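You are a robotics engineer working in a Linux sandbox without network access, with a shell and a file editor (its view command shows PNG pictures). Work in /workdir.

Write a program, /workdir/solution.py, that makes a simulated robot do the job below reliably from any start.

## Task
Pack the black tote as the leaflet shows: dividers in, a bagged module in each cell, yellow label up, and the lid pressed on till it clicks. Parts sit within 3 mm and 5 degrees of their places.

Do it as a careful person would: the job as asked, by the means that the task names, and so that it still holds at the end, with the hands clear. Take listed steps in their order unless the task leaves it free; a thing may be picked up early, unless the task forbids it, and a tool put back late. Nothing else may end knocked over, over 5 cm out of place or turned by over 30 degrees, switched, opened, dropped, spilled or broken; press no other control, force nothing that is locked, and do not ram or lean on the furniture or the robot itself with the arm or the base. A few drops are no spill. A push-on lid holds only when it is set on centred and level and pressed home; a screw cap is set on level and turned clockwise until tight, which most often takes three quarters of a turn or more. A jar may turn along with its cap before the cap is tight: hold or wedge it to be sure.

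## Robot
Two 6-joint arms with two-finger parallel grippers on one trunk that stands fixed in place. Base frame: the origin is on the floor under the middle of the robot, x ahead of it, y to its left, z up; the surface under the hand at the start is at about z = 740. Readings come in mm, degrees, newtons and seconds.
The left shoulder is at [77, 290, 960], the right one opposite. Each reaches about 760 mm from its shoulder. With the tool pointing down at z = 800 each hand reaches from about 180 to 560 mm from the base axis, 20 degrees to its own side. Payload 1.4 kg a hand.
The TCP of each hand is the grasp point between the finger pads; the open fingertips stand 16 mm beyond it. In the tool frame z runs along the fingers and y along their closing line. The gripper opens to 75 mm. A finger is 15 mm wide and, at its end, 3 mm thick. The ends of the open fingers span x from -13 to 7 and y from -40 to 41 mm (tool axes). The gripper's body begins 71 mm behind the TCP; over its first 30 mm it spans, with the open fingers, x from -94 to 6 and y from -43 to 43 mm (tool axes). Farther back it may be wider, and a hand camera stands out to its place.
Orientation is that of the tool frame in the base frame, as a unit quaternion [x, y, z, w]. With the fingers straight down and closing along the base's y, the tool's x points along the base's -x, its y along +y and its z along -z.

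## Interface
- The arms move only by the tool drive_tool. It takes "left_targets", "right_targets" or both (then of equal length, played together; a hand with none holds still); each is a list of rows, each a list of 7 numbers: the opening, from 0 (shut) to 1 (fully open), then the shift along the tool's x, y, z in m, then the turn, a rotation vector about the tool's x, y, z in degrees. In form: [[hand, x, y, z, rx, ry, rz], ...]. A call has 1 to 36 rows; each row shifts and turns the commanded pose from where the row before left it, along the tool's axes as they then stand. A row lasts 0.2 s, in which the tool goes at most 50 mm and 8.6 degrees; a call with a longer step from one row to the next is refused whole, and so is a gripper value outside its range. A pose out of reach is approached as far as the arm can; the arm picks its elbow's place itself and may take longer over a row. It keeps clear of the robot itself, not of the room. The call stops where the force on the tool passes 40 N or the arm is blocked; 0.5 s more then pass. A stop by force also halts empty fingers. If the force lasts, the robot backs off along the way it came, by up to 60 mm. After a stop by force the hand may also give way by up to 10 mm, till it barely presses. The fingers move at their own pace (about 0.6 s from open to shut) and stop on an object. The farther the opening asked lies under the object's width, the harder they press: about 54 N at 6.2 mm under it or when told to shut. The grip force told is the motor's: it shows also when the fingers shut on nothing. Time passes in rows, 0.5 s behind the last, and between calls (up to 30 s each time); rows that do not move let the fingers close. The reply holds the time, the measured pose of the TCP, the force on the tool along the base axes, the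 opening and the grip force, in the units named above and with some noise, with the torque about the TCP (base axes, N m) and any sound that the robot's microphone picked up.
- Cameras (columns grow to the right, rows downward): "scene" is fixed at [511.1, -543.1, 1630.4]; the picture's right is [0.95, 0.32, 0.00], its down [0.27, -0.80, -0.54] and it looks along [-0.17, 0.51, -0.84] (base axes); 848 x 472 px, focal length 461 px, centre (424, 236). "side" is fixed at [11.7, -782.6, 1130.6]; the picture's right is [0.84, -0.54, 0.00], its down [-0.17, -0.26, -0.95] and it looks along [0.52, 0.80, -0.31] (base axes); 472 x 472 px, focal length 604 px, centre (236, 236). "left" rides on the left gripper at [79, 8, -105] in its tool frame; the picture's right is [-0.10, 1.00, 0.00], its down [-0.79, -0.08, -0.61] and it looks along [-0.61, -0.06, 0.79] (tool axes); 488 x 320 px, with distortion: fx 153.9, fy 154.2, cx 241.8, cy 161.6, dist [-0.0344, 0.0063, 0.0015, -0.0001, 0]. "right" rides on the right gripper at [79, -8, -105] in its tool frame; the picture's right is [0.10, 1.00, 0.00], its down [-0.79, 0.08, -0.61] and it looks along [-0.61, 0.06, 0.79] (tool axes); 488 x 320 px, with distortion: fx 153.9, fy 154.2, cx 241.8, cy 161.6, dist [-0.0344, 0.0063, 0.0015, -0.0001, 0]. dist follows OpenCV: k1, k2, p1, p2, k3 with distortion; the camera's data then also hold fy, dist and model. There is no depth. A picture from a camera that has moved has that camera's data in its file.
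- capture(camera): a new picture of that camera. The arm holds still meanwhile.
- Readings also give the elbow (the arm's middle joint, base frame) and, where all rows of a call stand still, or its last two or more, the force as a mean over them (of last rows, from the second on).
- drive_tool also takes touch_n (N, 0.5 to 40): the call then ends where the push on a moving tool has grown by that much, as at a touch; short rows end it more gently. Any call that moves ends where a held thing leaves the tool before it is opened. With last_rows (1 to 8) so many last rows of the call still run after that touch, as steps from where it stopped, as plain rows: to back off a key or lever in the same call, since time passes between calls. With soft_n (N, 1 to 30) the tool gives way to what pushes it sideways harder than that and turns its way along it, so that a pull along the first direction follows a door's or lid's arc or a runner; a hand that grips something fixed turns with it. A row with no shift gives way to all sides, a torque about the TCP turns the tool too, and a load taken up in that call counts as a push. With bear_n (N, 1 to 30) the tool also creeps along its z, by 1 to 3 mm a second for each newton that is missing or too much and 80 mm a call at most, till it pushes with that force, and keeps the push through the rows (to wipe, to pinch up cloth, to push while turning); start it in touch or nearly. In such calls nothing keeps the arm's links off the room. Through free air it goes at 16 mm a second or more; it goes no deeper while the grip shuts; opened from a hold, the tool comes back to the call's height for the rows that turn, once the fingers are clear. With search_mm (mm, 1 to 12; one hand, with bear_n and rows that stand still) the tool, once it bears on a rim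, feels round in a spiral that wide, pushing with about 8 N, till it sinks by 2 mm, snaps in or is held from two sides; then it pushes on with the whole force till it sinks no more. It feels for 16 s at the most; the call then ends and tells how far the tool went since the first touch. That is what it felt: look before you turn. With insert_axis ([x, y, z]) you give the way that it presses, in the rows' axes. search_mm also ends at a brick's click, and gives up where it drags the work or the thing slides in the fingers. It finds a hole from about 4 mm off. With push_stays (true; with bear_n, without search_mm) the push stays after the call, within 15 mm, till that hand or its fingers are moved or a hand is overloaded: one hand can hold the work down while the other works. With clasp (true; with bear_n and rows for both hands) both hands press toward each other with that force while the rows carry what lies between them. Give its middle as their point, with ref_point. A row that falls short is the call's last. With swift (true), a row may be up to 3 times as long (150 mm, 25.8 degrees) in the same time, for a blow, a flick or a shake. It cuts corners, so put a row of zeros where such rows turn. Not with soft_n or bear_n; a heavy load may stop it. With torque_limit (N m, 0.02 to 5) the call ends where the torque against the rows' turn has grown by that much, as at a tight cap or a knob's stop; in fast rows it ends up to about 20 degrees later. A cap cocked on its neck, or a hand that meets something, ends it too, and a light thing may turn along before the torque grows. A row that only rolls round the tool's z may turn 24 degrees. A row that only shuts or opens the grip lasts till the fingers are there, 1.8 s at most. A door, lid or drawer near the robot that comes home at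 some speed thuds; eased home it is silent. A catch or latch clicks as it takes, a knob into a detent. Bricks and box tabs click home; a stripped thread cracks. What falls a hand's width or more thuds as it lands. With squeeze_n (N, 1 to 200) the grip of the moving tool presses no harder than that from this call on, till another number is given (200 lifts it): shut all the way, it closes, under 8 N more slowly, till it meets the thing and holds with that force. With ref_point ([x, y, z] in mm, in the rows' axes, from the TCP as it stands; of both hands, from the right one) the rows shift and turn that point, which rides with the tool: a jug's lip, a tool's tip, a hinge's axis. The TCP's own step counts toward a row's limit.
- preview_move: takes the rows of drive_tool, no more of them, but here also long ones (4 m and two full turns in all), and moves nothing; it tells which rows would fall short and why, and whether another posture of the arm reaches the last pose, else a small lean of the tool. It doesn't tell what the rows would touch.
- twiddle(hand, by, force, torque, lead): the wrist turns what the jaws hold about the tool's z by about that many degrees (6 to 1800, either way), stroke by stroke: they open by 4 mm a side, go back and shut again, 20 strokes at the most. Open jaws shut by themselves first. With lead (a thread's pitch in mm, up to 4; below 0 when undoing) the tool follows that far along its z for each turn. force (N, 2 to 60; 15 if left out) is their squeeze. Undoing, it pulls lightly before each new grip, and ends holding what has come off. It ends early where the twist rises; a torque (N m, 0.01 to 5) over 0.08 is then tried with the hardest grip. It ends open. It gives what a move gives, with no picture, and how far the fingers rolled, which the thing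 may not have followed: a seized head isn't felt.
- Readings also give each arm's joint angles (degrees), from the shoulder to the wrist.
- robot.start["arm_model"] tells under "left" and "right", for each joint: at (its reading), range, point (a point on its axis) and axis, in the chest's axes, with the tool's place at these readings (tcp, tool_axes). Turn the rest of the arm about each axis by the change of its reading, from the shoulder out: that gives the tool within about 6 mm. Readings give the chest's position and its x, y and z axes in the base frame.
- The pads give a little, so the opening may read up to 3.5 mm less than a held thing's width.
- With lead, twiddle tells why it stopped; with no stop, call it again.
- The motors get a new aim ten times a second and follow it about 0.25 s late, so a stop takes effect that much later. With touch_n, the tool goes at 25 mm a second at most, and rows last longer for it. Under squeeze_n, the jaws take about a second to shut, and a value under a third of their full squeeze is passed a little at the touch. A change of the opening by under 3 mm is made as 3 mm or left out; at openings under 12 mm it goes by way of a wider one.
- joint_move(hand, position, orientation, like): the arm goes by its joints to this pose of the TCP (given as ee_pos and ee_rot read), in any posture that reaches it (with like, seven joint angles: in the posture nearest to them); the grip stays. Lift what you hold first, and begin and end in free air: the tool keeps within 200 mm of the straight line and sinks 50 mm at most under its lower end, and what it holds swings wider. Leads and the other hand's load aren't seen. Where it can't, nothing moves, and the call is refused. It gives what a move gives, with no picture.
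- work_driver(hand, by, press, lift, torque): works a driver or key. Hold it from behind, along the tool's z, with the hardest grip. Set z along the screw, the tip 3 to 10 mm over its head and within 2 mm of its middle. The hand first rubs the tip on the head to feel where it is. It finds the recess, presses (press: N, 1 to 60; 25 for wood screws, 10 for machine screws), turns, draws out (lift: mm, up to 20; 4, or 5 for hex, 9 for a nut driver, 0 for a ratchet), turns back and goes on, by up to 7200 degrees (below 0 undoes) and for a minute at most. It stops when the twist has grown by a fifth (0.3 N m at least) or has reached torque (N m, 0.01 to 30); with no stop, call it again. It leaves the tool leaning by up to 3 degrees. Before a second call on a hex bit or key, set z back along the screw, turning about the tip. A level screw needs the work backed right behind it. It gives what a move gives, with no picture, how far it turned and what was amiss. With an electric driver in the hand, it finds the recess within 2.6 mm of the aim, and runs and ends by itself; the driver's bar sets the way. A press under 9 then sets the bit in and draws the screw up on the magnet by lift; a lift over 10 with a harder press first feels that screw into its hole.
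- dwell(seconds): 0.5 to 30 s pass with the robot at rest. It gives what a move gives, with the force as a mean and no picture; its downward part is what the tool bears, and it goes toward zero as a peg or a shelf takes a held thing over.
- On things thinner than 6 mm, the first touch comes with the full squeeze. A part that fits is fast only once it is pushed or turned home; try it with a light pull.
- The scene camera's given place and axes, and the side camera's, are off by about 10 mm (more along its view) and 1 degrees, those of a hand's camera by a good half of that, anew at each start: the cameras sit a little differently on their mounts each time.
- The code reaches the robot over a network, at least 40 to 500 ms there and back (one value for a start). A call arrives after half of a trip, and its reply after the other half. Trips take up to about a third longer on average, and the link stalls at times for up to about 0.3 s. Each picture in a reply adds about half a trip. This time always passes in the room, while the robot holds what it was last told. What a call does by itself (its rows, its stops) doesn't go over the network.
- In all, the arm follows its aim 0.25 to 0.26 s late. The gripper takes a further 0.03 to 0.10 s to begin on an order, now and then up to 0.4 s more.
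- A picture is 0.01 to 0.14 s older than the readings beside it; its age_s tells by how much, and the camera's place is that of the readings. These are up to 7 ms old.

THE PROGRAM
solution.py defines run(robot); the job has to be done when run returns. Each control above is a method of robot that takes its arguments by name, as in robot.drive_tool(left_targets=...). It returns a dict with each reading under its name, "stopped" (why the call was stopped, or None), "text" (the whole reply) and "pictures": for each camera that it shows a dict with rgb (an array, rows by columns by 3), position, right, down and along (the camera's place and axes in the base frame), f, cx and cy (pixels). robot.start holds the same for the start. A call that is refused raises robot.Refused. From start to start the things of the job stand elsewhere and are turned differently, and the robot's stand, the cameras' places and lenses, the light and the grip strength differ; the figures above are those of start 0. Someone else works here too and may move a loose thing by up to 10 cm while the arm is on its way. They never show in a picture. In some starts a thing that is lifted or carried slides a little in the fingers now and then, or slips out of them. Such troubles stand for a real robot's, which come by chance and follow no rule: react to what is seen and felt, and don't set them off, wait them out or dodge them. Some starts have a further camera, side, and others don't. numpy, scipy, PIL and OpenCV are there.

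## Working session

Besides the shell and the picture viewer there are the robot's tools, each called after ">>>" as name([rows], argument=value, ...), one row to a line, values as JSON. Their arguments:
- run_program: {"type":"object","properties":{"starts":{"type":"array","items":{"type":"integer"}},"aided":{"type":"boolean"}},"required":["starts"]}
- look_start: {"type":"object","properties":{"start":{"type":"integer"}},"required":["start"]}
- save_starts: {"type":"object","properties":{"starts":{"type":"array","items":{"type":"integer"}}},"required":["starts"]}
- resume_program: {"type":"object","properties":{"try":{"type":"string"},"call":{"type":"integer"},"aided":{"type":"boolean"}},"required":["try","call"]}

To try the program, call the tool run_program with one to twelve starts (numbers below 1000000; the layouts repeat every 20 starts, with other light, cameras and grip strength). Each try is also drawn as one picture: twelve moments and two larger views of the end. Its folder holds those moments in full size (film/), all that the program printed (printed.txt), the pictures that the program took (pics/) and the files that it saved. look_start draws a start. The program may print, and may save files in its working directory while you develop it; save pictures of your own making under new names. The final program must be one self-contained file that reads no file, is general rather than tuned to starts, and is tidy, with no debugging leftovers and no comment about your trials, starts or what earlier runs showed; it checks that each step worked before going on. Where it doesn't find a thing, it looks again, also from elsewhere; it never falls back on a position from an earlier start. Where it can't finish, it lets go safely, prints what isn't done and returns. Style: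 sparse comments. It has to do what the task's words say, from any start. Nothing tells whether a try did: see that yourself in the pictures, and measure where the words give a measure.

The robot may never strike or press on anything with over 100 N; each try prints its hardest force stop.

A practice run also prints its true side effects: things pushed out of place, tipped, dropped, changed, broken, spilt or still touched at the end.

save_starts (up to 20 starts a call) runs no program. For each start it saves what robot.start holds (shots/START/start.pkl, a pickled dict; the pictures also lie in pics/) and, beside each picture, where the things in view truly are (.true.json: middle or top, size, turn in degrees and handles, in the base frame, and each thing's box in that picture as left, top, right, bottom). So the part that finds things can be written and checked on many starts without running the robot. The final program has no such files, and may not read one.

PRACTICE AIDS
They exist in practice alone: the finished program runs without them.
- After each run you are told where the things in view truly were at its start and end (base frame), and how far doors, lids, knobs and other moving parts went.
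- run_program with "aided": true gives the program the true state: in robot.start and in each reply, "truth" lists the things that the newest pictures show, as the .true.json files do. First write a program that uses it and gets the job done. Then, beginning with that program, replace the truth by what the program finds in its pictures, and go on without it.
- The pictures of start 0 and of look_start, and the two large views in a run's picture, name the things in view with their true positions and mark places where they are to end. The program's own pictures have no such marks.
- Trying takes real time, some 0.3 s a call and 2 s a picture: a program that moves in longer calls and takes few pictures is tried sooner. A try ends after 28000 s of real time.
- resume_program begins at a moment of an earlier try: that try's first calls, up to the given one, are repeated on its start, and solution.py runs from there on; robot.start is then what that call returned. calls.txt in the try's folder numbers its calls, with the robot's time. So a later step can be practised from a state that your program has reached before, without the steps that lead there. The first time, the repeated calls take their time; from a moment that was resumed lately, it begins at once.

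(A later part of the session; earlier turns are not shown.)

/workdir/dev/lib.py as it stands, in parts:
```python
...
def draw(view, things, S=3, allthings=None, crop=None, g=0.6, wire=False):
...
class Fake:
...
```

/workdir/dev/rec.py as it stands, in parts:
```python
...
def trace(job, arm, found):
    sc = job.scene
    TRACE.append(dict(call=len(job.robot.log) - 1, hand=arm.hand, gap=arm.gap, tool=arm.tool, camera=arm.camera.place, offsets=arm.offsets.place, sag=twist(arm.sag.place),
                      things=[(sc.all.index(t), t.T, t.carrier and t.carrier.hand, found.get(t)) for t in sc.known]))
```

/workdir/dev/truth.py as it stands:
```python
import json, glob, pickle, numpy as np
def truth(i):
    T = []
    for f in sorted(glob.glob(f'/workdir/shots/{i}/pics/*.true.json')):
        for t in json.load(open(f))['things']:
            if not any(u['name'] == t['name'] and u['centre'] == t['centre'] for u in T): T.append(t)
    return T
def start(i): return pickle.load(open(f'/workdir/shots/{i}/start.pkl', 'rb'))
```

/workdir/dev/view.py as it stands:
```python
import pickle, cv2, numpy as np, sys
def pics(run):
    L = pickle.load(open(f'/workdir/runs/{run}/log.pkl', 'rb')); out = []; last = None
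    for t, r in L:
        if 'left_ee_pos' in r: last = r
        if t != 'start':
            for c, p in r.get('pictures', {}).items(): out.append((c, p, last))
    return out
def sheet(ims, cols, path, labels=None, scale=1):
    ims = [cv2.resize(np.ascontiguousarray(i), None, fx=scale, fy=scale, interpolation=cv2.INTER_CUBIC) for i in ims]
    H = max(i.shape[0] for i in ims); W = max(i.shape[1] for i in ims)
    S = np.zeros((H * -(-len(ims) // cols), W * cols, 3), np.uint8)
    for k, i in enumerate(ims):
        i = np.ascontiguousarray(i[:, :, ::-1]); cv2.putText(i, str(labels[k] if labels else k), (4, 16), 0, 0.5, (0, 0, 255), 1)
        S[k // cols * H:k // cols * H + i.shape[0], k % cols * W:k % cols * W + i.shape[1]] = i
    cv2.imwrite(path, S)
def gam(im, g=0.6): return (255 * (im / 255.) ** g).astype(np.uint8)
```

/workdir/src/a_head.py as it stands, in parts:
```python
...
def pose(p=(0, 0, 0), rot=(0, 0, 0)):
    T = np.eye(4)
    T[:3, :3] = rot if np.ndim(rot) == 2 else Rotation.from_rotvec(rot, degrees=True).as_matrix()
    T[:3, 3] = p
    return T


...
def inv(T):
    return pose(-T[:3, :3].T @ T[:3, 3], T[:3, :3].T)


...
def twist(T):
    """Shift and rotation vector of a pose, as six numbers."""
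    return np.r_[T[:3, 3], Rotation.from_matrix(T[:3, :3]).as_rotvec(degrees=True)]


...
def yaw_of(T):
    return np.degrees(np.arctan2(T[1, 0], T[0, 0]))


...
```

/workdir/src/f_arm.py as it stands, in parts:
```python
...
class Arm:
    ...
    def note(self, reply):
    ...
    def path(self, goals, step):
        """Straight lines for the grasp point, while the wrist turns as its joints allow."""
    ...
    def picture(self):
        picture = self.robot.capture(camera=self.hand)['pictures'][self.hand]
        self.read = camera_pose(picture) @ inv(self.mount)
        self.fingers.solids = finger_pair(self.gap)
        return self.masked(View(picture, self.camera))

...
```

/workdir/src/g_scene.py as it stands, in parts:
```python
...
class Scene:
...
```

```bash
cd /workdir && cat src/f_arm.py src/g_scene.py src/h_planning.py
```

```text
# ---------------------------------------------------------------- arms

class Offsets:
    """What the joints truly have beyond their readings."""

    def __init__(self):
        self.place = np.zeros(6)

    def nudge(self, step):
        self.place = self.place + step


class Arm:
    """Moves a tool to true poses, by way of what has been learnt of its readings' errors."""

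    SAG = np.array([2.0, 2.0, 2.0, 0.6, 0.6, 0.6])
    PLAY = np.array([0.4, 0.4, 0.3, 0.08, 0.08, 0.08])

    def __init__(self, robot, hand, belief):
        self.robot, self.hand, self.side, self.belief = robot, hand, SIDE[hand], belief
        self.offsets, self.sag, self.camera = Offsets(), Thing(), Thing(carrier=self)
        self.fingers = Thing('fingers', carrier=self)
        self.opening, self.held = 1.0, None
        belief.add(self.offsets, np.full(6, 1.8))
        belief.add(self.sag, self.SAG)
        belief.add(self.camera, [4, 4, 6, 0.5, 0.5, 0.5])
        belief.add(self.fingers, np.zeros(6))
        self.q = self.angles(robot.start)
        self.note(robot.start)
        self.mount = self.camera.place = inv(self.read) @ camera_pose(robot.start['pictures'][hand])

    def angles(self, reply):
        return np.delete(reply[self.hand + '_joint angles'], 2)

    def note(self, reply):
        self.reply = reply
        self.read = pose(reply[self.hand + '_ee_pos'], Rotation.from_quat(reply[self.hand + '_ee_rot']).as_matrix())
        self.gap = reply[self.hand + '_finger_gap']
        self.force = np.array(reply[self.hand + '_force'])
        travel = np.linalg.norm(self.angles(reply) - self.q)
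        self.q = self.angles(reply)
        if travel > 0.15:
            kept = np.exp(-travel / 120)
            self.sag.place = pose(*(kept * twist(self.sag.place)).reshape(2, 3))
            self.belief.fade(self.sag, kept, np.hypot(self.SAG * np.sqrt(1 - kept ** 2), self.PLAY))
        self.bare, self.solved = inv(forward(self.side, self.q)[0]), None

    @property
    def tool(self):
        if self.solved is not self.offsets.place:
            self.solved = self.offsets.place
            self.chain, self.jacobian = forward(self.side, self.q + self.solved)
        return self.read @ self.bare @ self.chain @ self.sag.place

    def joints_for(self, T):
        return inverse(self.side, T @ inv(self.sag.place)) - self.offsets.place

    def margin(self, T):
        """Degrees left to the nearest joint limit at one or many poses."""
        q = self.joints_for(T)
        return np.minimum(q - LOW, HIGH - q).min(-1)

    def reading_for(self, T):
        return self.read @ self.bare @ forward(self.side, self.joints_for(T))[0]

    def drive(self, poses, **options):
        """Plays these readings as rows. Tells why the arm stopped early, if it did."""
        steps = [twist(inv(a) @ b) for a, b in zip([self.read, *poses], poses)]
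        rows = [[float(v) for v in (self.opening, *step[:3] / 1000, *step[3:])] for step in steps]
        for first in range(0, len(rows), 36):
            self.note(self.robot.drive_tool(**{self.hand + '_targets': rows[first:first + 36]}, **options))
            if self.reply['stopped']:
                return self.reply['stopped']
        return None

    def path(self, goals, step):
        """Straight lines for the grasp point, while the wrist turns as its joints allow."""
        poses = [self.read]
        for goal in goals:
            start, end = poses[-1], self.reading_for(goal)
            q0, q1 = inverse(self.side, start), self.joints_for(goal)
            a, b = forward(self.side, q0)[0], forward(self.side, q1)[0]
            count = 1
            while True:
                line = []
                for s in np.arange(1, count + 1) / count:
                    slip = (1 - s) * twist(inv(a) @ start)[3:] + s * twist(inv(b) @ end)[3:]
                    T = forward(self.side, q0 + s * (q1 - q0))[0] @ turn(*slip)
                    line.append(pose((1 - s) * start[:3, 3] + s * end[:3, 3], T[:3, :3]))
                moves = np.array([twist(inv(u) @ v) for u, v in zip([start, *line], line)])
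                excess = (np.linalg.norm(moves.reshape(-1, 2, 3), axis=2) / [step, min(8, step / 3)]).max()
                if excess <= 1:
                    break
                count = int(count * excess) + 1
            poses += line
        return poses[1:]

    def go(self, *goals, step=40, **options):
        return self.drive(self.path(goals, step), **options)

    def settle(self, goal, within=0.7, tries=4):
        """Takes out what friction has left of the way to a pose."""
        for _ in range(tries):
            miss = twist(inv(self.tool) @ goal)
            if np.linalg.norm(miss[:3]) + 1.5 * np.linalg.norm(miss[3:]) < 1.5 * within or self.go(goal, step=20):
                break

    def grip(self, gap, **options):
        self.opening = gap / 75
        self.drive([self.read] * 2, **options)

    def picture(self):
        picture = self.robot.capture(camera=self.hand)['pictures'][self.hand]
        self.read = camera_pose(picture) @ inv(self.mount)
        self.fingers.solids = finger_pair(self.gap)
        return self.masked(View(picture, self.camera))

    def masked(self, view):
        view.hidden = {key: np.zeros(view.rgb.shape[:2], np.float32) for key in (False, True)}
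        view.hide(PALM, self.tool, 3, in_hand=True)
        view.hide(self.fingers.solids, self.tool, 2)
        if self.held:
            view.hide(self.held.solids, self.held.T, 4)
        return view

    def find_fingers(self, view):
        """Learns from the fingers' outline how the camera sits on the hand."""
        steps = np.arange(-16, 16.1, 2)
        shifts = corners(steps, steps[2:-2], steps) @ self.tool[:3, :3].T
        best = best_shift(view, self.fingers, [self.fingers], shifts, 1.5)[1]
        self.camera.place = shift(*-best @ self.tool[:3, :3]) @ self.camera.place
        self.belief.add(self.camera, [2, 2, 3, 0.5, 0.5, 0.5])
        found = self.belief.fit(self.masked(view), [self.fingers], [self.fingers])
        self.masked(view)
        return share(found[self.fingers]) > 0.45


# ---------------------------------------------------------------- what is where

def part(name, solids, holder, seat, leeway):
    thing = Thing(name, solids)
    thing.holder, thing.seat, thing.leeway = holder, seat, np.array(leeway, float)
    return thing


class Scene:
    def __init__(self, robot):
        self.belief = Belief()
        self.arms = [Arm(robot, hand, self.belief) for hand in SIDE]
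        self.nest, self.lid = Thing('nest', NEST), Thing('lid', LID)
        self.card_holder, self.bag_holder = Thing('divider holder', CARD_HOLDER), Thing('bag holder', BAG_HOLDER)
        self.tote = part('tote', TOTE, self.nest, np.eye(4), [1, 1, 0, 0, 0, 0.5])
        upright = [1, 1, 0.2, 2.5, 0.1, 0.6]
        self.short = part('short divider', SHORT_CARD, self.card_holder, shift(0, -54.2, 6) @ turn(x=3.7), upright)
        self.longs = [part('long divider', LONG_CARD, self.card_holder, shift(0, y - 0.2, 6) @ turn(x=-3), upright)
                      for y in (-18, 18, 54)]
        self.modules = [part('module', MODULE, self.bag_holder, shift(x, y, 5), [1, 1, 0.2, 0.4, 0.1, 0.8])
                        for x in (-52, 52) for y in (-81, -27, 27, 81)]
        self.all = [self.nest, self.tote, self.lid, self.card_holder, self.short, *self.longs, self.bag_holder, *self.modules]
        # colour, height and radius of the patch by which each is found
        self.patch = {self.lid: ('blue', 12, 80), self.nest: ('black', 45, 75),
                      self.card_holder: ('card', 40, 65), self.bag_holder: ('bag', 45, 95)}

    @property
    def known(self):
        return [thing for thing in self.all if thing in self.belief.members]

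    def put(self, thing, place, sigma, carrier=None):
        thing.place, thing.carrier = place, carrier
        self.belief.add(thing, sigma)

    def fit(self, view, fitted):
        fingers = view.camera.carrier.fingers
        return self.belief.fit(view, [fingers, *fitted], [fingers, *dict.fromkeys(self.known + fitted)])

    def read(self, view):
        """Corrects all known things by a picture, except those that it does not bear out."""
        for thing in self.known:
            self.belief.fade(thing, 1.0, 0.15 * thing.leeway)
        saved = self.belief.save()
        found = self.fit(view, self.known)
        sound = [thing for thing in self.known if share(found[thing]) > 0.3]
        if any(found[thing][0] > 5 for thing in self.known if thing not in sound):
            self.belief.restore(saved)
            found.update(self.fit(view, sound))
        return found

    def search(self, view, base, yaws=np.arange(0, 360, 7.5)):
        """Finds a thing, with all that stands in it, anywhere in a picture."""
        members = [thing for thing in self.all if thing.holder is base]
        group = Thing(solids=[solid for thing in members for solid in moved(thing.solids, thing.seat)])
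        others = [thing for thing in self.known if thing not in members]
        colour, height, radius = self.patch[base]
        steps = np.arange(-40, 41, 5)
        guesses = []
        for x, y, _ in patches(view, colour, TABLE + height, radius, others, 2):
            for yaw in yaws:
                group.place = shift(x, y, TABLE) @ turn(z=yaw)
                score, best = best_shift(view, group, [group, *others], corners(steps, steps, (0,)), 5)
                guesses.append((score, shift(*best) @ group.place))
            if max(guess[0] for guess in guesses) > 0.5:
                break
        saved, outcomes = self.belief.save(), []
        for score, place in sorted(guesses, key=lambda guess: -guess[0])[:4]:
            for thing in members:
                if thing in self.belief.members:
                    self.belief.drop(thing)
            self.put(group, place, [20, 20, 0, 0, 0, 6])
            found = self.fit(view, [group])[group]
            filled = overlap(view, group, [group], colour)[0]
            outcomes.append((filled * found[0] / (found[1] + 15), group.place, self.belief.save()))
            self.belief.restore(saved)
            log('search', base.name, score, place[:2, 3], yaw_of(place), found, filled)  # dev
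        if not outcomes or max(outcome[0] for outcome in outcomes) < 0.35:
            return False
        _, place, state = max(outcomes, key=lambda outcome: outcome[0])
        self.belief.restore(state)
        for thing in members:
            self.put(thing, place @ thing.seat, 0.7 * thing.leeway)
            self.belief.tie(thing, group)
        self.belief.drop(group)
        return True


# ---------------------------------------------------------------- grasps

LEANS = np.array(sorted(np.arange(-40, 40.1, 0.5), key=abs))
TILTS = np.array([turn(x=angle) for angle in LEANS])


def grasp_pose(top, depth, offset, pitch):
    """The tool in a part's frame, with the fingertips this deep down its faces. Pitch lowers the camera's side."""
    return shift(x=offset, z=top - depth + 16) @ turn(y=-pitch) @ DOWN


def leaned(arm, place, grasp, pivot, margin=1.5):
    """The tool's pose for a part at this place, and the least lean about the part's length that brings it in reach."""
    poses = place @ shift(z=pivot) @ TILTS @ shift(z=-pivot) @ grasp
    room = np.minimum(arm.margin(poses), margin)
    best = room.argmax()
    return poses[best], abs(LEANS[best]) if room[best] == margin else np.inf


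def hand_points(gap):
    solids = finger_pair(gap) + [box((-94, 6), 43, (-101, -71), ''), box((62, 98), 26, (-125, -88), '')]
    return np.vstack([np.linspace(a, b, int(np.linalg.norm(b - a) / 4) + 2) for solid in solids for a, b in solid.ends])


def clearance(points, things):
    gaps = [points[:, 2].min() - TABLE]
    for thing in things:
        local = apply(inv(thing.T), points)
        gaps += [solid.distance(local).min() for solid in thing.solids if solid.opaque]
    return min(gaps)
```

```bash
cd /workdir && cat src/i_job.py dev/lib.py dev/rec.py dev/m_try.py
```

```text
# ---------------------------------------------------------------- the job

class Trouble(Exception):
    """Something that another try does not mend."""


def raised(T, z):
    return shift(z=z - T[2, 3]) @ T


class Packer:
    CLEAR = RIM + 22  # a part's underside while it is carried

    def __init__(self, robot):
        self.robot, self.scene = robot, Scene(robot)
        self.arms = self.scene.arms

    def park(self, arm):
        arm.go(shift(220, 400 * arm.side, 980) @ DOWN)

    def look(self, arm):
        self.view = arm.picture()
        found = self.scene.read(self.view)
        trace(self, arm, found)  # dev
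        return found

    def survey(self):
        scene = self.scene
        for arm in self.arms:
            self.park(arm)
        for arm in self.arms[::-1]:
            arm.opening = 1.0
            arm.go(shift(330, 170 * arm.side, 1020) @ turn(y=-10) @ DOWN)
            log('fingers', arm.find_fingers(arm.picture()))  # dev
            arm.grip(15)
            for x, y, pitch in ((330, 170, 10), (400, 250, 25)):
                if x > 330:
                    arm.go(shift(x, y * arm.side, 1010) @ turn(y=-pitch) @ DOWN)
                self.look(arm)
                for base in (scene.lid, scene.nest, scene.card_holder if arm.side > 0 else scene.bag_holder):
                    if base not in scene.known:
                        scene.search(self.view, base)
            self.park(arm)

    def in_tote(self, seat):
        tote = self.scene.tote.T
        return tote @ turn(z=180 if tote[1, 0] < 0 else 0) @ seat

    def walls(self):
        """The leaflet behind the tote and the rack beside the table."""
        leaflet = Solid(np.vstack([corners((110, 400), 330, (0,)), corners((205, 400), 330, (265,))]), '')
        return Thing(solids=[leaflet, box(500, (-700, -510), (0, 900), '')], place=shift(*self.scene.nest.T[:3, 3]))

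    def plan(self, part, goal, top, depth, offsets, gap, ends):
        """The arm, the grasp and the turns at both ends that need the least lean and touch nothing."""
        options = []
        for arm, pitch, offset in itertools.product(self.arms, (-20, -10, 0, 10, 20, 28, 35), offsets):
            grasp = grasp_pose(top, depth, offset, pitch)
            starts = [(flip, *leaned(arm, part.T @ turn(z=flip), grasp, top / 2, 3)) for flip in (0, 180)]
            goals = [(flip, *leaned(arm, raised(goal, ends[0]) @ turn(z=flip), grasp, 0, 3)) for flip in (0, 180)]
            for (first, start, lean), (last, end, tilt) in itertools.product(starts, goals):
                swing = abs(twist(inv(start) @ end)[5])
                cost = lean + 4 * tilt + 0.05 * abs(pitch) + 0.02 * abs(offset) + 0.03 * max(swing - 100, 0)
                cost += 0.5 * (part.T[1, 3] * arm.side < 0) + 0.2 * (start[1, 0] * arm.side < 0)
                if np.isfinite(cost):
                    options.append((cost, arm, grasp, first, last, start, raised(goal, ends[1]) @ turn(z=last) @ grasp, (pitch, offset, lean, tilt)))
        things = [self.walls()] + [thing for thing in self.scene.known if thing is not part]
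        points = [hand_points(opening) for opening in gap]
        for cost, arm, grasp, first, last, start, end, info in sorted(options, key=lambda option: option[0]):
            if min(clearance(apply(T, hand), things) for T, hand in zip((start, end), points)) > 1:
                log('plan', part.name, arm.hand, 'pitch,offset,lean,tilt', info, first, last)  # dev
                return arm, grasp, turn(z=first), turn(z=last)
        raise Trouble(f'the {part.name} is out of reach')

    def use(self, arm):
        for other in self.arms:
            if other is not arm and other.tool[1, 3] * other.side < 350 or other is not arm and other.tool[0, 3] > 260:
                self.park(other)

    def pick(self, arm, part, grasp, flip, top, gap, squeeze):
        self.use(arm)
        arm.opening = gap / 75
        arm.go(leaned(arm, shift(z=48) @ part.T @ flip, grasp, top)[0])
        found = self.look(arm)
        log('at part', found[part], part.T[:3, 3])  # dev
        start, lean = leaned(arm, part.T @ flip, grasp, top / 2)
        above = shift(*20 * (start @ inv(grasp))[:3, 2]) @ start
        arm.go(leaned(arm, above @ inv(grasp), grasp, top)[0], step=20)
        self.look(arm)
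        start, lean = leaned(arm, part.T @ flip, grasp, top / 2)
        log('down', arm.go(start, step=10), twist(inv(arm.tool) @ start))  # dev
        arm.settle(start)
        arm.grip(0, squeeze_n=squeeze)
        log('gripped', arm.gap, arm.reply[arm.hand + '_finger_force'], arm.force, twist(inv(arm.tool) @ start))  # dev
        slip = twist(grasp @ inv(arm.tool) @ part.T @ flip) * [1, 0, 1, 0, 1, 0]
        part.holder = part
        part.leeway = np.array([2, 0.1, 2, 0.3, 2, 0.3])
        self.scene.put(part, inv(grasp) @ pose(slip[:3], slip[3:]), [1.5, 0.2, 1.5, 0.5, 1.5, 0.4], arm)
        arm.held = part
        out = part.T @ shift(z=20)
        arm.go(*[leaned(arm, place, inv(part.place), 0)[0] for place in (out, raised(out, self.CLEAR))], step=20)
        log('lifted', arm.gap, arm.force, arm.reply['stopped'])  # dev

    def aim(self, arm, place, pivot=0):
        return leaned(arm, place, inv(arm.held.place), pivot)[0]

    def release(self, arm, gap):
        part = arm.held
        arm.grip(gap)
        arm.held = None
        self.scene.put(part, part.T, [1.5, 1.5, 2, 2, 2, 1.5])

    def insert_card(self, part, seat):
        scene = self.scene
        arm, grasp, first, last = self.plan(part, self.in_tote(seat), 52, 16, (0, -28, 28, -45, 45, -62, 62), (24, 12), (CARD_TOP - 5, TABLE + 6))
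        self.pick(arm, part, grasp, first, 52, 24, 200)
        goal = lambda z: raised(self.in_tote(seat), z) @ last
        arm.go(self.aim(arm, goal(self.CLEAR)), step=30)
        for z in (RIM + 5, CARD_TOP + 3):
            found = self.look(arm)
            log('over tote', found[part], found[scene.tote], 'in hand', twist(grasp @ part.place), 'off', twist(inv(goal(z)) @ part.T))  # dev
            arm.go(self.aim(arm, goal(z)), step=15)
            arm.settle(self.aim(arm, goal(z)))
        found = self.look(arm)
        log('entry', found[part], found[scene.tote], 'off', twist(inv(goal(z)) @ part.T))  # dev
        arm.settle(self.aim(arm, goal(z)))
        for z in (CARD_TOP - 12, CARD_TOP - 30, TABLE + 4):
            stop = arm.go(self.aim(arm, goal(z), CARD_TOP - z - 5), step=6, touch_n=10)
            log('in', stop, twist(inv(goal(TABLE + 6)) @ part.T), arm.force)  # dev
            if stop:
                break
        self.release(arm, 11)
        arm.go(leaned(arm, shift(z=40) @ arm.tool @ inv(grasp), grasp, 52)[0], step=20)
        arm.opening = 0.6
        arm.go(leaned(arm, shift(z=30) @ arm.tool @ inv(grasp), grasp, 52)[0], step=20)
        found = self.look(arm)
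        part.leeway = np.array([0.7, 0.7, 0.3, 0.7, 0.3, 0.5])
        log('PLACED', found[part], twist(inv(goal(TABLE + 6)) @ part.T))  # dev

    def insert_module(self, part, seat):
        scene = self.scene
        low = RIM + 1.5 - 44 if abs(seat[1, 3]) > 30 else CARD_TOP + 8 - 44
        arm, grasp, first, last = self.plan(part, self.in_tote(seat), 58, 14, (0,), (42, 28), (low, low + 2))
        self.pick(arm, part, grasp, first, 58, 42, 20)
        goal = lambda z: raised(self.in_tote(seat), z) @ last
        arm.go(self.aim(arm, goal(self.CLEAR)), step=30)
        for z in (RIM + 4, CARD_TOP - 8):
            found = self.look(arm)
            log('over tote', found[part], found[scene.tote], 'in hand', twist(grasp @ part.place), 'off', twist(inv(goal(z)) @ part.T))  # dev
            arm.go(self.aim(arm, goal(z)), step=15)
            arm.settle(self.aim(arm, goal(z)))
        found = self.look(arm)
        log('entry', found[part], found[scene.tote], 'off', twist(inv(goal(z)) @ part.T))  # dev
        end = self.aim(arm, goal(low), (CARD_TOP - low) / 2)
        stop = arm.go(end, step=6, touch_n=10)
        arm.settle(end)
        log('in', stop, twist(inv(goal(TABLE + 6)) @ part.T), arm.force)  # dev
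        self.release(arm, 28)
        scene.put(part, goal(TABLE + 6), [2, 2, 1, 1.5, 0.5, 2])
        arm.go(leaned(arm, shift(z=20) @ arm.tool @ inv(grasp), grasp, 58)[0], step=20)
        arm.opening = 0.6
        arm.go(leaned(arm, shift(z=25) @ arm.tool @ inv(grasp), grasp, 58)[0], step=20)
        found = self.look(arm)
        part.leeway = np.array([0.7, 0.7, 0.2, 0.4, 0.2, 0.5])
        log('PLACED', found[part], twist(inv(goal(TABLE + 6)) @ part.T))  # dev

    def pack(self):
        scene = self.scene
        self.survey()
        self.insert_card(scene.short, shift(z=6) @ turn(z=90))
        near = lambda part: np.linalg.norm(part.T[:2, 3] - [60, np.sign(part.T[1, 3]) * 300])
        for part, y in zip(sorted(scene.longs, key=near), (31, 0, -31)):
            self.insert_card(part, shift(0, y, 6))
        cells = itertools.product((45.5, -45.5), (-46.5, -15.5, 15.5, 46.5))
        for part, (x, y) in zip(sorted(scene.modules, key=near), cells):
            self.insert_module(part, shift(x, y, 6))
import sys, pickle, glob
sys.path.insert(0, '/workdir/dev')
import numpy as np
np.set_printoptions(precision=2, suppress=True, linewidth=200)
for _f in sorted(glob.glob('/workdir/src/*.py')):
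    exec(compile(open(_f).read(), _f, 'exec'))
from view import pics, sheet, gam
from truth import truth, start
def cam_pose(p): 
    R = np.array([p['right'], p['down'], p['along']]).T; u, _, v = np.linalg.svd(R)
    return pose(p['position'], u @ v)
def read_pose(r, h): return pose(r[h + '_ee_pos'], Rotation.from_quat(r[h + '_ee_rot']).as_matrix())
def draw(view, things, S=3, allthings=None, crop=None, g=0.6, wire=False):
    im = cv2.resize(gam(view.rgb.clip(0, 255), g), None, fx=S, fy=S, interpolation=cv2.INTER_CUBIC)
    px = lambda uv: tuple(int(round(((x + .5) * S - .5) * 8)) for x in uv)
    cs, _ = cv2.findContours(cv2.resize((view.hidden[False] > 0).astype(np.uint8), None, fx=S, fy=S, interpolation=cv2.INTER_NEAREST), cv2.RETR_LIST, cv2.CHAIN_APPROX_SIMPLE)
    cv2.drawContours(im, cs, -1, (255, 128, 0), 1)
    for t in things:
        if wire:
            for s in t.solids:
                for a, b in s.ends:
                    L = apply(inv(view.T) @ t.T, np.linspace(a, b, 12))
                    L = L[L[:, 2] > 5]
                    uv = view.pixels(L).clip(-2000, 2000)
                    for u, v in zip(uv, uv[1:]): cv2.line(im, px(u), px(v), (255, 0, 255), 1, cv2.LINE_AA, 3)
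        else:
            P, N, C = outline(view, t, allthings or things)
            U = view.project(apply(t.T, P)); o, w = find_edges(view, t, U, N, C, 2)
            for uv, ok in zip(U, (w > 0.3) & (abs(o) < 1.2)): cv2.circle(im, px(uv), 3 * S, (0, 255, 255) if ok else (255, 0, 0), -1, cv2.LINE_AA, 3)
    if crop: im = im[crop[1] * S:crop[3] * S, crop[0] * S:crop[2] * S]
    return im

def log(*a): print(*[round(x, 2) if isinstance(x, float) else x for x in a])
class Fake:
    def __init__(s, run):
        s.L = pickle.load(open(f'/workdir/runs/{run}/log.pkl', 'rb')); s.start = s.L[0][1]
    def capture(s, camera): return s.now
    def shots(s, sc):
        for t, r in s.L[1:]:
            if 'left_ee_pos' in r:
                for a in sc.arms: a.note(r)
            elif r.get('pictures'):
                s.now = r; yield [a for a in sc.arms if a.hand in r['pictures']][0]


class Recorder:
    def __init__(self, robot):
        self.robot, self.start, self.Refused = robot, robot.start, robot.Refused
        self.log = [('start', robot.start)]

    def __getattr__(self, name):
        def call(**kw):
            reply = getattr(self.robot, name)(**kw)
            self.log.append(((name, kw), reply))
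            if name != 'capture':
                extra = [l for l in reply['text'].split('\n') if not l.startswith(('t:', 'left', 'right', 'chest'))]
                if extra: log('   TEXT', len(self.log) - 1, ' | '.join(extra)[:300])
            return reply
        return call

    def save(self):
        import pickle
        pickle.dump(self.log, open('log.pkl', 'wb'))
        pickle.dump(TRACE, open('trace.pkl', 'wb'))
        open('log.txt', 'w').write('\n'.join(LINES) + '\n')


LINES, TRACE = [], []


def log(*a):
    f = lambda x: '[' + ' '.join('%.1f' % v for v in x) + ']' if isinstance(x, np.ndarray) else '%.2f' % x if isinstance(x, (float, np.floating)) else '(' + ','.join(f(v) for v in x) + ')' if isinstance(x, tuple) else str(x)
    LINES.append('p%d ' % (len(TRACE) - 1) + ' '.join(f(x) for x in a))


def trace(job, arm, found):
    sc = job.scene
    TRACE.append(dict(call=len(job.robot.log) - 1, hand=arm.hand, gap=arm.gap, tool=arm.tool, camera=arm.camera.place, offsets=arm.offsets.place, sag=twist(arm.sag.place),
                      things=[(sc.all.index(t), t.T, t.carrier and t.carrier.hand, found.get(t)) for t in sc.known]))


def run(robot):
    robot = Recorder(robot)
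    try:
        Packer(robot).pack()
    except Exception:
        import traceback
        print(traceback.format_exc()[-600:]); log(traceback.format_exc())
    robot.save()
```

```bash
cd /workdir; ls runs runs/007_start7; cat runs/007_start7/log.txt | cut -c1-170 | sed -n '60,140p'
```

```text
runs:
002_start0
003_start17
004_start1
005_start11
005_start27
005_start7
006_start12
006_start17
006_start19
006_start5
007_start7

runs/007_start7:
calls.txt
film
film.png
log.pkl
log.txt
pics
printed.txt
solution.py
trace.pkl
p24 over tote (13,16) (56,101) in hand [0.8 0.0 0.6 0.0 -0.0 -0.1] off [-0.3 1.3 21.8 3.2 -0.3 -0.6]
p25 over tote (15,17) (61,106) in hand [0.9 -0.0 0.7 0.1 0.1 -0.1] off [1.1 -2.2 16.2 1.0 0.1 -0.3]
p26 entry (19,19) (44,110) off [-0.2 -0.2 0.0 0.1 -0.2 -0.3]
p26 in None [1.0 0.7 45.5 0.3 -0.2 -0.1] [-1.0 -0.6 1.0]
p26 in None [-0.3 -1.0 18.4 0.1 -0.0 -0.2] [2.2 -0.7 0.2]
p26 in None [0.7 0.2 3.5 -0.1 -0.0 0.1] [-0.4 -0.5 -0.4]
p27 PLACED (45,54) [1.3 -0.1 3.7 -0.3 0.1 -0.3]
p27 plan module right pitch,offset,lean,tilt (20,0,0.00,0.00) 180 0
p28 at part (76,78) [269.8 -332.9 745.0]
p29 down None [0.7 -0.6 -0.0 0.2 0.0 0.1]
p29 gripped 20.70 19.80 [0.9 -0.1 -0.6] [-0.6 0.4 -0.1 -0.2 0.1 0.2]
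p29 lifted 20.70 [-1.2 0.3 -1.4] None
p30 over tote (37,60) (48,98) in hand [0.2 0.0 0.7 -0.0 0.2 -0.1] off [0.9 -0.5 21.7 -2.6 1.0 -0.9]
p31 over tote (38,60) (91,106) in hand [0.1 0.0 0.8 0.0 0.3 -0.1] off [0.1 -0.5 26.0 -0.7 -0.3 -0.0]
p32 entry (29,56) (110,119) off [-0.8 -0.0 -0.8 0.0 -0.0 0.3]
p32 in None [1.0 -1.1 25.4 -0.4 -0.4 -0.0] [1.3 1.5 6.3]
p33 PLACED (43,49) [1.2 0.0 0.3 0.1 0.1 0.0]
p33 plan module right pitch,offset,lean,tilt (10,0,0.00,0.00) 180 0
p34 at part (52,53) [315.7 -362.8 745.0]
p35 down None [-1.1 -0.1 0.4 -0.2 0.0 0.0]
p35 gripped 20.30 18.80 [-1.0 -0.5 0.3] [-0.4 0.5 -0.3 0.1 -0.3 -0.3]
p35 lifted 20.30 [-0.2 -0.6 -2.9] None
p36 over tote (39,60) (99,115) in hand [0.5 -0.0 -0.3 0.3 -0.6 0.1] off [-4.1 -1.5 17.8 -3.5 0.3 -0.6]
p37 over tote (56,72) (101,121) in hand [0.5 -0.1 -0.5 0.3 -0.8 0.2] off [-0.0 -0.3 23.9 -2.2 -0.3 0.5]
p38 entry (33,72) (58,129) off [-14.7 0.9 -4.1 0.1 2.6 -0.2]
p38    TEXT 195 stopped in row 5 (right hand): the force on the tool changed by as much as was asked; the commanded pose now lies on the row's line, as far along as the t
p38 in stopped in row 5 (right hand): the force on the tool changed by as much as was asked; the commanded pose now lies on the row's line, as far along as the tool got [
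p38    TEXT 200 stops so far: 1, the hardest at 40 N | stopped in row 1 (right hand): the force on the tool passed its limit at 40 N (the readings are from after the stop
p38    TEXT 201 stops so far: 1, the hardest at 40 N
p38    TEXT 202 stops so far: 1, the hardest at 40 N
p39 PLACED (20,69) [0.1 -0.1 0.0 0.0 0.0 -0.0]
p39 plan module right pitch,offset,lean,tilt (0,0,0.00,0.00) 180 0
p39    TEXT 204 stops so far: 1, the hardest at 40 N
p40 at part (53,53) [331.1 -246.2 745.0]
p40    TEXT 206 stops so far: 1, the hardest at 40 N
p41    TEXT 208 stops so far: 1, the hardest at 40 N
p41 down None [-1.3 0.4 -0.4 -0.2 -0.6 -0.2]
p41    TEXT 209 stops so far: 1, the hardest at 40 N
p41    TEXT 210 stops so far: 1, the hardest at 40 N
p41    TEXT 211 stops so far: 1, the hardest at 40 N
p41    TEXT 212 stops so far: 1, the hardest at 40 N
p41 gripped 20.70 19.80 [-0.3 0.1 0.5] [-0.1 -0.6 0.2 0.0 -0.1 0.2]
p41    TEXT 213 stops so far: 1, the hardest at 40 N
p41 lifted 20.30 [-2.2 -0.9 -2.0] None
p41    TEXT 214 stops so far: 1, the hardest at 40 N
p42 over tote (42,69) (75,113) in hand [0.1 -0.0 -0.7 0.3 -0.1 0.0] off [-0.9 -0.1 20.2 -5.1 0.1 -0.8]
p42    TEXT 216 stops so far: 1, the hardest at 40 N
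p42    TEXT 217 stops so far: 1, the hardest at 40 N
p42    TEXT 218 stops so far: 1, the hardest at 40 N
p42    TEXT 219 stops so far: 1, the hardest at 40 N
p42    TEXT 220 stops so far: 1, the hardest at 40 N
p43 over tote (51,83) (83,119) in hand [0.1 -0.1 -0.9 0.3 -0.2 0.1] off [-1.6 -0.2 20.0 -3.4 0.3 0.2]
p43    TEXT 222 stops so far: 1, the hardest at 40 N
p43    TEXT 223 stops so far: 1, the hardest at 40 N
p43    TEXT 224 stops so far: 1, the hardest at 40 N
p43    TEXT 225 stops so far: 1, the hardest at 40 N
p43    TEXT 226 stops so far: 1, the hardest at 40 N
p44 entry (33,83) (60,125) off [-14.5 2.2 -3.1 0.0 2.5 -0.5]
p44    TEXT 228 stops so far: 1, the hardest at 40 N | stopped in row 2 (right hand): the force on the tool changed by as much as was asked; the commanded pose now lies o
p44    TEXT 229 stops so far: 1, the hardest at 40 N
p44    TEXT 230 stops so far: 1, the hardest at 40 N
p44    TEXT 231 stops so far: 1, the hardest at 40 N
p44    TEXT 232 stops so far: 1, the hardest at 40 N
p44 in stopped in row 2 (right hand): the force on the tool changed by as much as was asked; the commanded pose now lies on the row's line, as far along as the tool got [
p44    TEXT 233 stops so far: 1, the hardest at 40 N
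p44    TEXT 234 stops so far: 1, the hardest at 40 N
p44    TEXT 235 stops so far: 1, the hardest at 40 N
p45 PLACED (28,45) [0.1 -0.4 0.0 0.3 0.0 -0.3]
p45 plan module right pitch,offset,lean,tilt (0,0,0.00,0.00) 180 0
p45    TEXT 237 heard: thud | stops so far: 1, the hardest at 40 N
p46 at part (70,71) [359.9 -393.6 745.0]
p46    TEXT 239 stops so far: 1, the hardest at 40 N
p47    TEXT 241 stops so far: 1, the hardest at 40 N
p47 down None [-1.3 -1.6 3.1 0.3 -0.3 0.0]
p47    TEXT 242 stops so far: 1, the hardest at 40 N
p47    TEXT 243 stops so far: 1, the hardest at 40 N
p47    TEXT 244 stops so far: 1, the hardest at 40 N
p47    TEXT 245 stops so far: 1, the hardest at 40 N
p47    TEXT 246 stops so far: 1, the hardest at 40 N
p47 gripped 20.30 19.50 [-1.4 0.8 0.2] [-0.0 -0.1 -0.1 -0.1 -0.1 -0.1]
p47    TEXT 247 stops so far: 1, the hardest at 40 N
```

```bash
cd /workdir && cat dev/view.py dev/truth.py
```

```text
import pickle, cv2, numpy as np, sys
def pics(run):
    L = pickle.load(open(f'/workdir/runs/{run}/log.pkl', 'rb')); out = []; last = None
    for t, r in L:
        if 'left_ee_pos' in r: last = r
        if t != 'start':
            for c, p in r.get('pictures', {}).items(): out.append((c, p, last))
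    return out
def sheet(ims, cols, path, labels=None, scale=1):
    ims = [cv2.resize(np.ascontiguousarray(i), None, fx=scale, fy=scale, interpolation=cv2.INTER_CUBIC) for i in ims]
    H = max(i.shape[0] for i in ims); W = max(i.shape[1] for i in ims)
    S = np.zeros((H * -(-len(ims) // cols), W * cols, 3), np.uint8)
    for k, i in enumerate(ims):
        i = np.ascontiguousarray(i[:, :, ::-1]); cv2.putText(i, str(labels[k] if labels else k), (4, 16), 0, 0.5, (0, 0, 255), 1)
        S[k // cols * H:k // cols * H + i.shape[0], k % cols * W:k % cols * W + i.shape[1]] = i
    cv2.imwrite(path, S)
def gam(im, g=0.6): return (255 * (im / 255.) ** g).astype(np.uint8)
import json, glob, pickle, numpy as np
def truth(i):
    T = []
    for f in sorted(glob.glob(f'/workdir/shots/{i}/pics/*.true.json')):
        for t in json.load(open(f))['things']:
            if not any(u['name'] == t['name'] and u['centre'] == t['centre'] for u in T): T.append(t)
    return T
def start(i): return pickle.load(open(f'/workdir/shots/{i}/start.pkl', 'rb'))
```

```bash
cd /workdir && cat > dev/show.py <<'EOF'
"""show.py run out.png idx [idx...] [-w] [-s S] [-c x0,y0,x1,y1] [-n cols] [-r]: overlays of traced looks"""
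import sys; sys.path.insert(0, '/workdir/dev')
from lib import *
import argparse
ap = argparse.ArgumentParser(); ap.add_argument('run'); ap.add_argument('out'); ap.add_argument('idx', type=int, nargs='+')
ap.add_argument('-w', action='store_true'); ap.add_argument('-r', action='store_true'); ap.add_argument('-s', type=int, default=2); ap.add_argument('-c'); ap.add_argument('-n', type=int, default=2)
a = ap.parse_args()
run = glob.glob(f'/workdir/runs/{a.run}*')[0].split('/')[-1]
F = Fake(run); TR = pickle.load(open(f'/workdir/runs/{run}/trace.pkl', 'rb'))
ims = []
for i in a.idx:
    t = TR[i]; sc = Scene(F); arm = [x for x in sc.arms if x.hand == t['hand']][0]
    last = [r for n, r in F.L[:t['call']] if 'left_ee_pos' in r][-1]
    for x in sc.arms: x.note(last)
    F.now = F.L[t['call']][1]
    arm.camera.place = t['camera']; arm.offsets.place = t['offsets']; arm.sag.place = pose(t['sag'][:3], t['sag'][3:])
    arm.picture()
    things = []
    for k, T, c, f in t['things']:
        th = sc.all[k]; things.append(th)
        if c == arm.hand: th.carrier = arm; th.place = inv(arm.tool) @ T; arm.held = th
        else: th.place = T
    v = arm.picture()
    crop = a.c and [int(x) for x in a.c.split(',')]
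    ims.append(draw(v, [] if a.r else things + [arm.fingers], a.s, crop=crop, wire=a.w))
sheet(ims, a.n, a.out, a.idx)
EOF
python3 dev/show.py 007 /tmp/a.png 36 37 38 44 -s 3 -c 110,40,380,260
```

```text
(no output)
```

View /tmp/a.png

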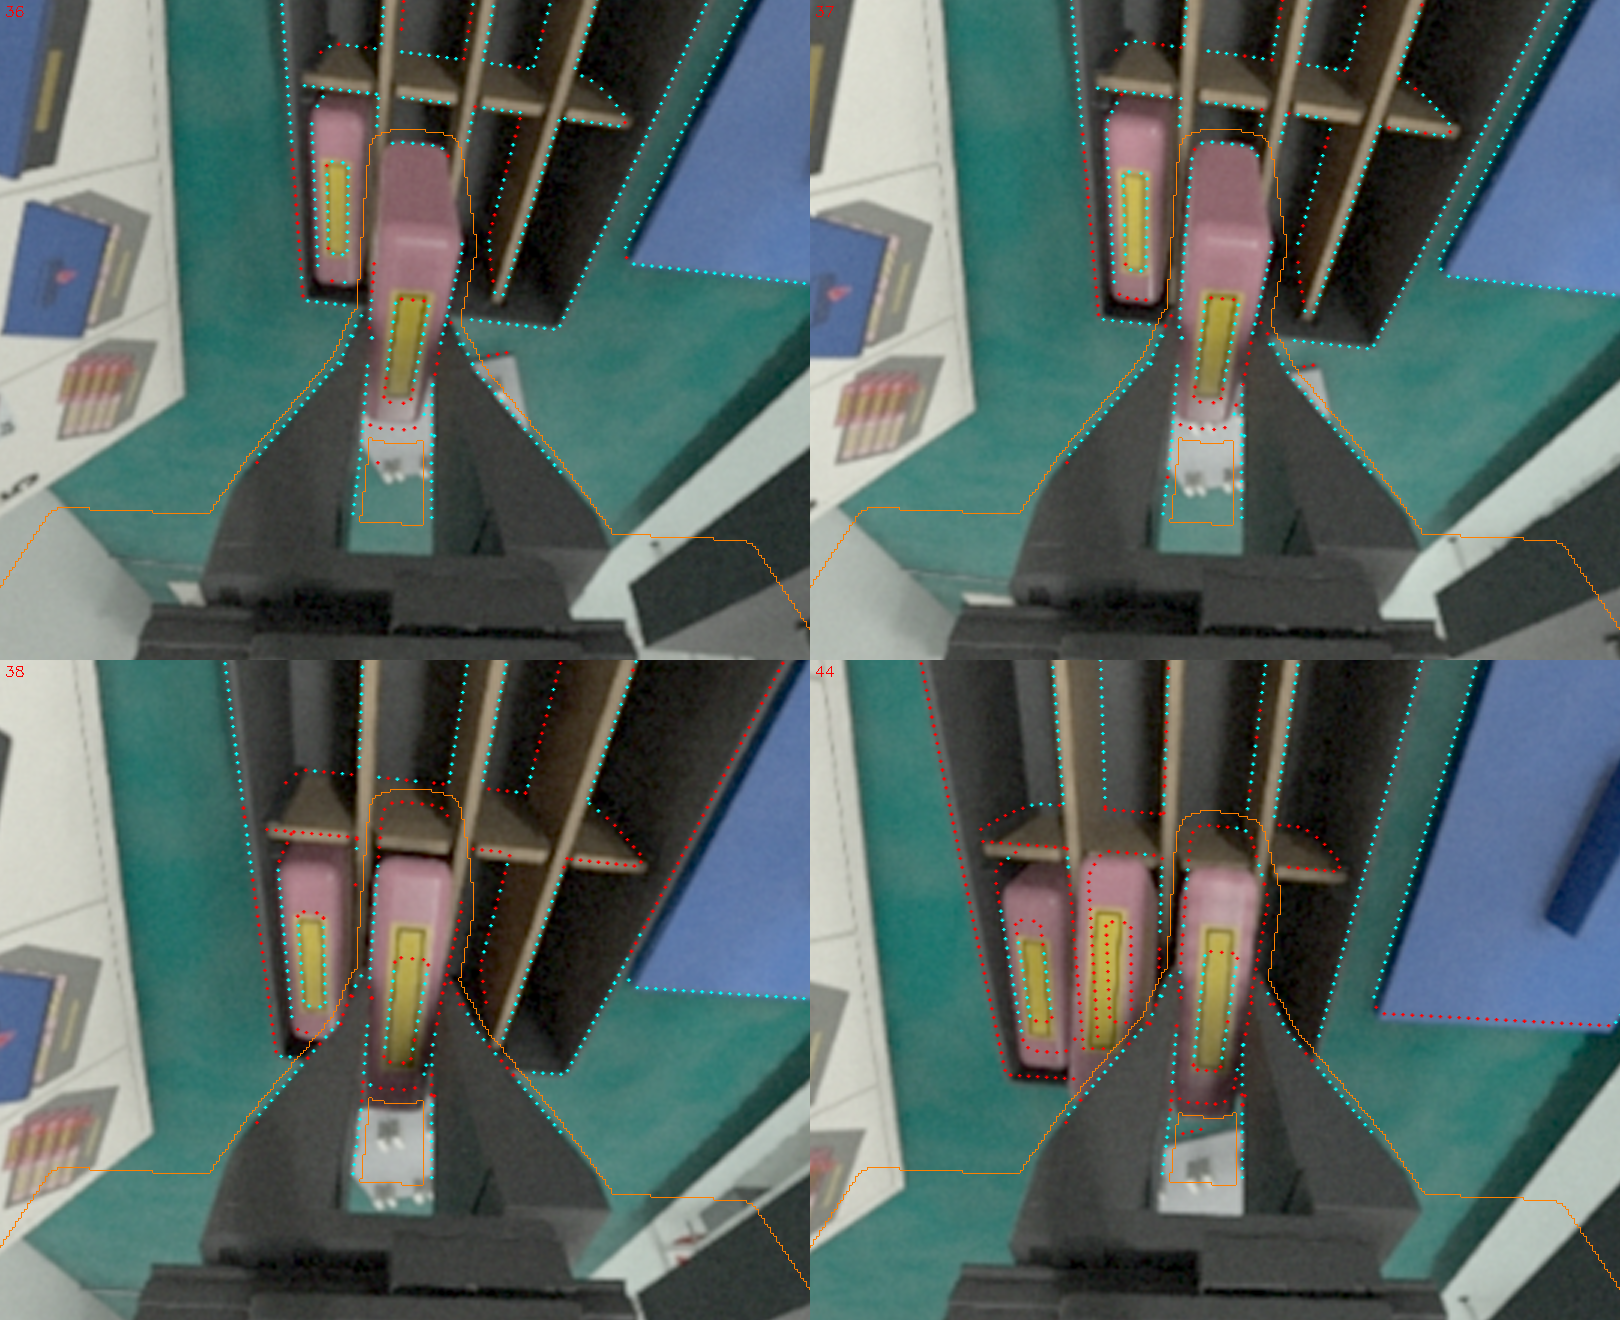

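```bash
cd /workdir && cat > /tmp/t.py <<'EOF'
import sys; sys.path.insert(0,'/workdir/dev')
from lib import *
F = Fake('007_start7'); TR = pickle.load(open('/workdir/runs/007_start7/trace.pkl','rb'))
for a,b in ((30,33),(36,38),(42,44)):
  for c in range(TR[a]['call']-1, TR[b]['call']+1):
    n, r = F.L[c]
    if 'right_ee_pos' in r:
        print(c, len(n[1]['right_targets']), np.array(r['right_ee_pos']), np.array(r['right_force']), np.array(r['right_wrist_torque']), r['right_finger_gap'], r['right_finger_force'])
    else:
        t=[x for x in TR if x['call']==c][0]
        T={k:T for k,T,_,_ in t['things']}
        held=[k for k,_,cc,_ in t['things'] if cc]
        print(c,'pic', 'tote', T[1][:3,3], yaw_of(T[1]), 'short', twist(inv(T[1])@T[4])[:3], held and twist(inv(T[1])@T[held[0]]), 'cam', twist(t['camera'])[:3])
EOF
python3 /tmp/t.py; python3 dev/show.py 007 /tmp/a.png 31 32 37 38 -r -s 4 -c 170,30,330,200 -n 4
```

```text
151 14 [473.5  25.5 888.1] [-6.  -3.3 -2. ] [ 0.01 -0.02 -0.05] 20.7 19.2
152 pic tote [430.43 -19.15 740.  ] 90.38053187853433 short [-0.3  -1.65  7.92] [ 46.35 -47.05  96.69  -2.63   1.    -0.9 ] cam [  79.75  -11.01 -104.08]
153 2 [477.2  27.8 870.8] [0.5 0.  0.6] [ 0.   -0.02 -0.02] 20.7 20.1
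154 1 [477.8  23.5 865.8] [-5.4 -2.5 -0.4] [-0.02 -0.09  0.03] 20.7 19.7
155 1 [477.7  23.5 864.8] [-4.8 -3.6 -0.9] [ 0.01 -0.04 -0.01] 20.7 19.7
156 1 [477.7  25.2 873.3] [ 4.7  3.1 -0.4] [0.   0.02 0.08] 20.7 19.8
157 1 [478.6  24.8 873.9] [3.9 1.4 0.5] [0.01 0.03 0.01] 20.7 19.6
158 pic tote [430.65 -18.85 740.  ] 90.3069052051517 short [-0.3  -1.63  7.77] [ 45.59 -47.02  75.99  -0.66  -0.29  -0.04] cam [  79.74  -11.05 -103.98]
159 2 [479.1  22.8 847.2] [-3.3 -2.1 -0.2] [-0.01  0.04 -0.04] 20.7 19.5
160 1 [479.4  23.2 846.6] [-3.  -1.9 -1. ] [ 0.02 -0.06 -0.04] 20.7 19.9
161 pic tote [430.67 -18.76 740.  ] 90.27709552001683 short [-0.33 -1.71  7.64] [ 44.75 -46.51  49.22   0.04  -0.04   0.31] cam [  79.72  -11.09 -103.95]
162 4 [480.6  24.7 828.9] [3.9 2.  3.7] [-0.01 -0.05  0.02] 20.7 19.4
163 1 [480.9  23.7 828.4] [-6.  -3.   1.6] [ 0.01 -0.07 -0.04] 20.7 19.9
164 1 [480.8  24.  828.7] [0.1 0.8 1.8] [-0.04 -0.02  0.02] 20.7 19.9
165 1 [480.7  23.9 828.5] [1.4 0.7 4.9] [-0.06 -0.1  -0.01] 20.7 19.6
166 1 [480.6  24.  828.3] [1.3 1.5 6.3] [-0.07 -0.03 -0.02] 20.7 19.6
167 2 [479.8  24.6 829. ] [ 0.9  0.6 -0.3] [0. 0. 0.] 27.7 0.1
168 2 [479.4  22.  832. ] [-8.4 -4.7  0.1] [ 0.05 -0.06 -0.01] 27.7 0.0
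169 2 [479.4  22.9 856.8] [-6.4 -3.9  0. ] [ 0.02 -0.04  0.03] 44.5 0.1
170 pic tote [430.74 -19.04 740.  ] 90.19746173892547 short [-0.24 -1.7   7.66] [] cam [  79.71  -11.12 -103.88]
181 14 [445.6  20.7 889.3] [-4.9 -4.8 -1.8] [ 0.03 -0.02  0.  ] 20.3 19.5
182 pic tote [431.29 -18.79 740.  ] 90.1997672357222 short [-0.11 -1.35  7.67] [ 41.35 -16.97  92.76  -3.5    0.26  -0.55] cam [  79.83  -11.09 -103.84]
183 2 [448.1  24.9 874. ] [-0.3  0.1 -0.8] [-0.03  0.01 -0.01] 20.3 19.2
184 1 [448.1  26.1 867.3] [ 4.3  3.4 -0.8] [-0.07  0.02  0.  ] 20.3 19.4
185 1 [447.2  24.8 874.8] [-4.1 -3.1 -1.2] [ 0.04 -0.06  0.01] 20.3 19.1
186 1 [447.5  25.1 870.5] [-3.4 -4.3 -1.3] [ 0.04 -0.03  0.  ] 20.3 19.4
187 1 [447.7  24.5 871.9] [-0.4 -1.5 -0.2] [ 0.03  0.01 -0.02] 20.3 19.4
188 pic tote [431.38 -18.85 740.  ] 90.18186695430475 short [ 0.01 -1.28  7.71] [ 45.48 -15.78  73.93  -2.19  -0.28   0.45] cam [  79.8   -11.04 -103.84]
189 2 [448.2  25.1 861.8] [-4.4 -3.7  1.1] [0.13 0.01 0.06] 20.3 18.6
190 1 [449.1  24.5 861.9] [3.2 2.7 7.1] [0.15 0.09 0.02] 20.3 19.4
191 1 [448.7  19.5 855.7] [-2.6 -4.5  8.7] [0.26 0.02 0.1 ] 20.7 19.7
192 1 [447.5  13.9 845.2] [-7.  -8.1  8.4] [0.32 0.06 0.07] 20.7 21.8
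193 1 [446.8  13.7 843.6] [-5.7 -7.   7.1] [0.31 0.03 0.11] 20.3 18.9
194 pic tote [431.32 -18.87 740.  ] 90.13049905280026 short [-0.02 -1.32  7.72] [ 30.79 -14.64  45.87   0.14   2.55  -0.21] cam [  79.77  -11.04 -103.85]
214 10 [414.5  24.1 895.2] [3.1 3.9 0. ] [ 0.    0.03 -0.04] 20.3 18.5
215 pic tote [431.41 -18.73 740.  ] 90.16162639829747 short [ 0.16 -1.41  7.75] [44.63 15.39 95.17 -5.15  0.08 -0.77] cam [  79.84  -11.03 -103.88]
216 2 [415.6  24.5 876.8] [0.4 1.  0.2] [-0.04  0.01 -0.04] 20.3 18.9
217 1 [416.6  22.3 871.2] [-2.6 -2.  -1.1] [-0.03 -0.03 -0.05] 20.3 18.1
218 1 [415.9  22.6 871.7] [-1.6 -0.9  0.1] [-0.03  0.01  0.01] 20.3 18.5
219 1 [417.   23.5 874.7] [-2.8 -3.5 -1. ] [-0.01 -0.04  0.03] 20.3 18.8
220 1 [416.5  22.3 870. ] [ 4.7  5.  -1. ] [-0.05  0.03  0.  ] 20.3 18.9
221 pic tote [431.34 -18.7  740.  ] 90.14780321006798 short [ 0.11 -1.46  7.71] [43.92 15.3  69.95 -3.43  0.3   0.23] cam [  79.83  -11.02 -103.88]
222 2 [416.3  23.1 866.4] [-1.6 -0.4  3.9] [ 0.12 -0.04  0.04] 20.3 18.6
223 1 [416.6  18.5 861.8] [ 0.1 -0.2  6.5] [0.14 0.02 0.05] 20.7 19.4
224 1 [415.7  11.7 848.6] [-5.3 -5.9  6.2] [ 0.26 -0.06  0.05] 20.7 19.8
225 1 [415.3  10.8 846. ] [-4.  -6.4  7. ] [ 0.21 -0.02  0.04] 20.7 18.9
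226 1 [414.8  11.8 846.2] [ 1.9 -2.2  7.5] [0.12 0.09 0.04] 20.7 19.1
227 pic tote [431.31 -18.77 740.  ] 90.15208239520223 short [ 0.13 -1.46  7.71] [30.99 17.75 46.91  0.04  2.54 -0.48] cam [  79.82  -11.02 -103.9 ]
```

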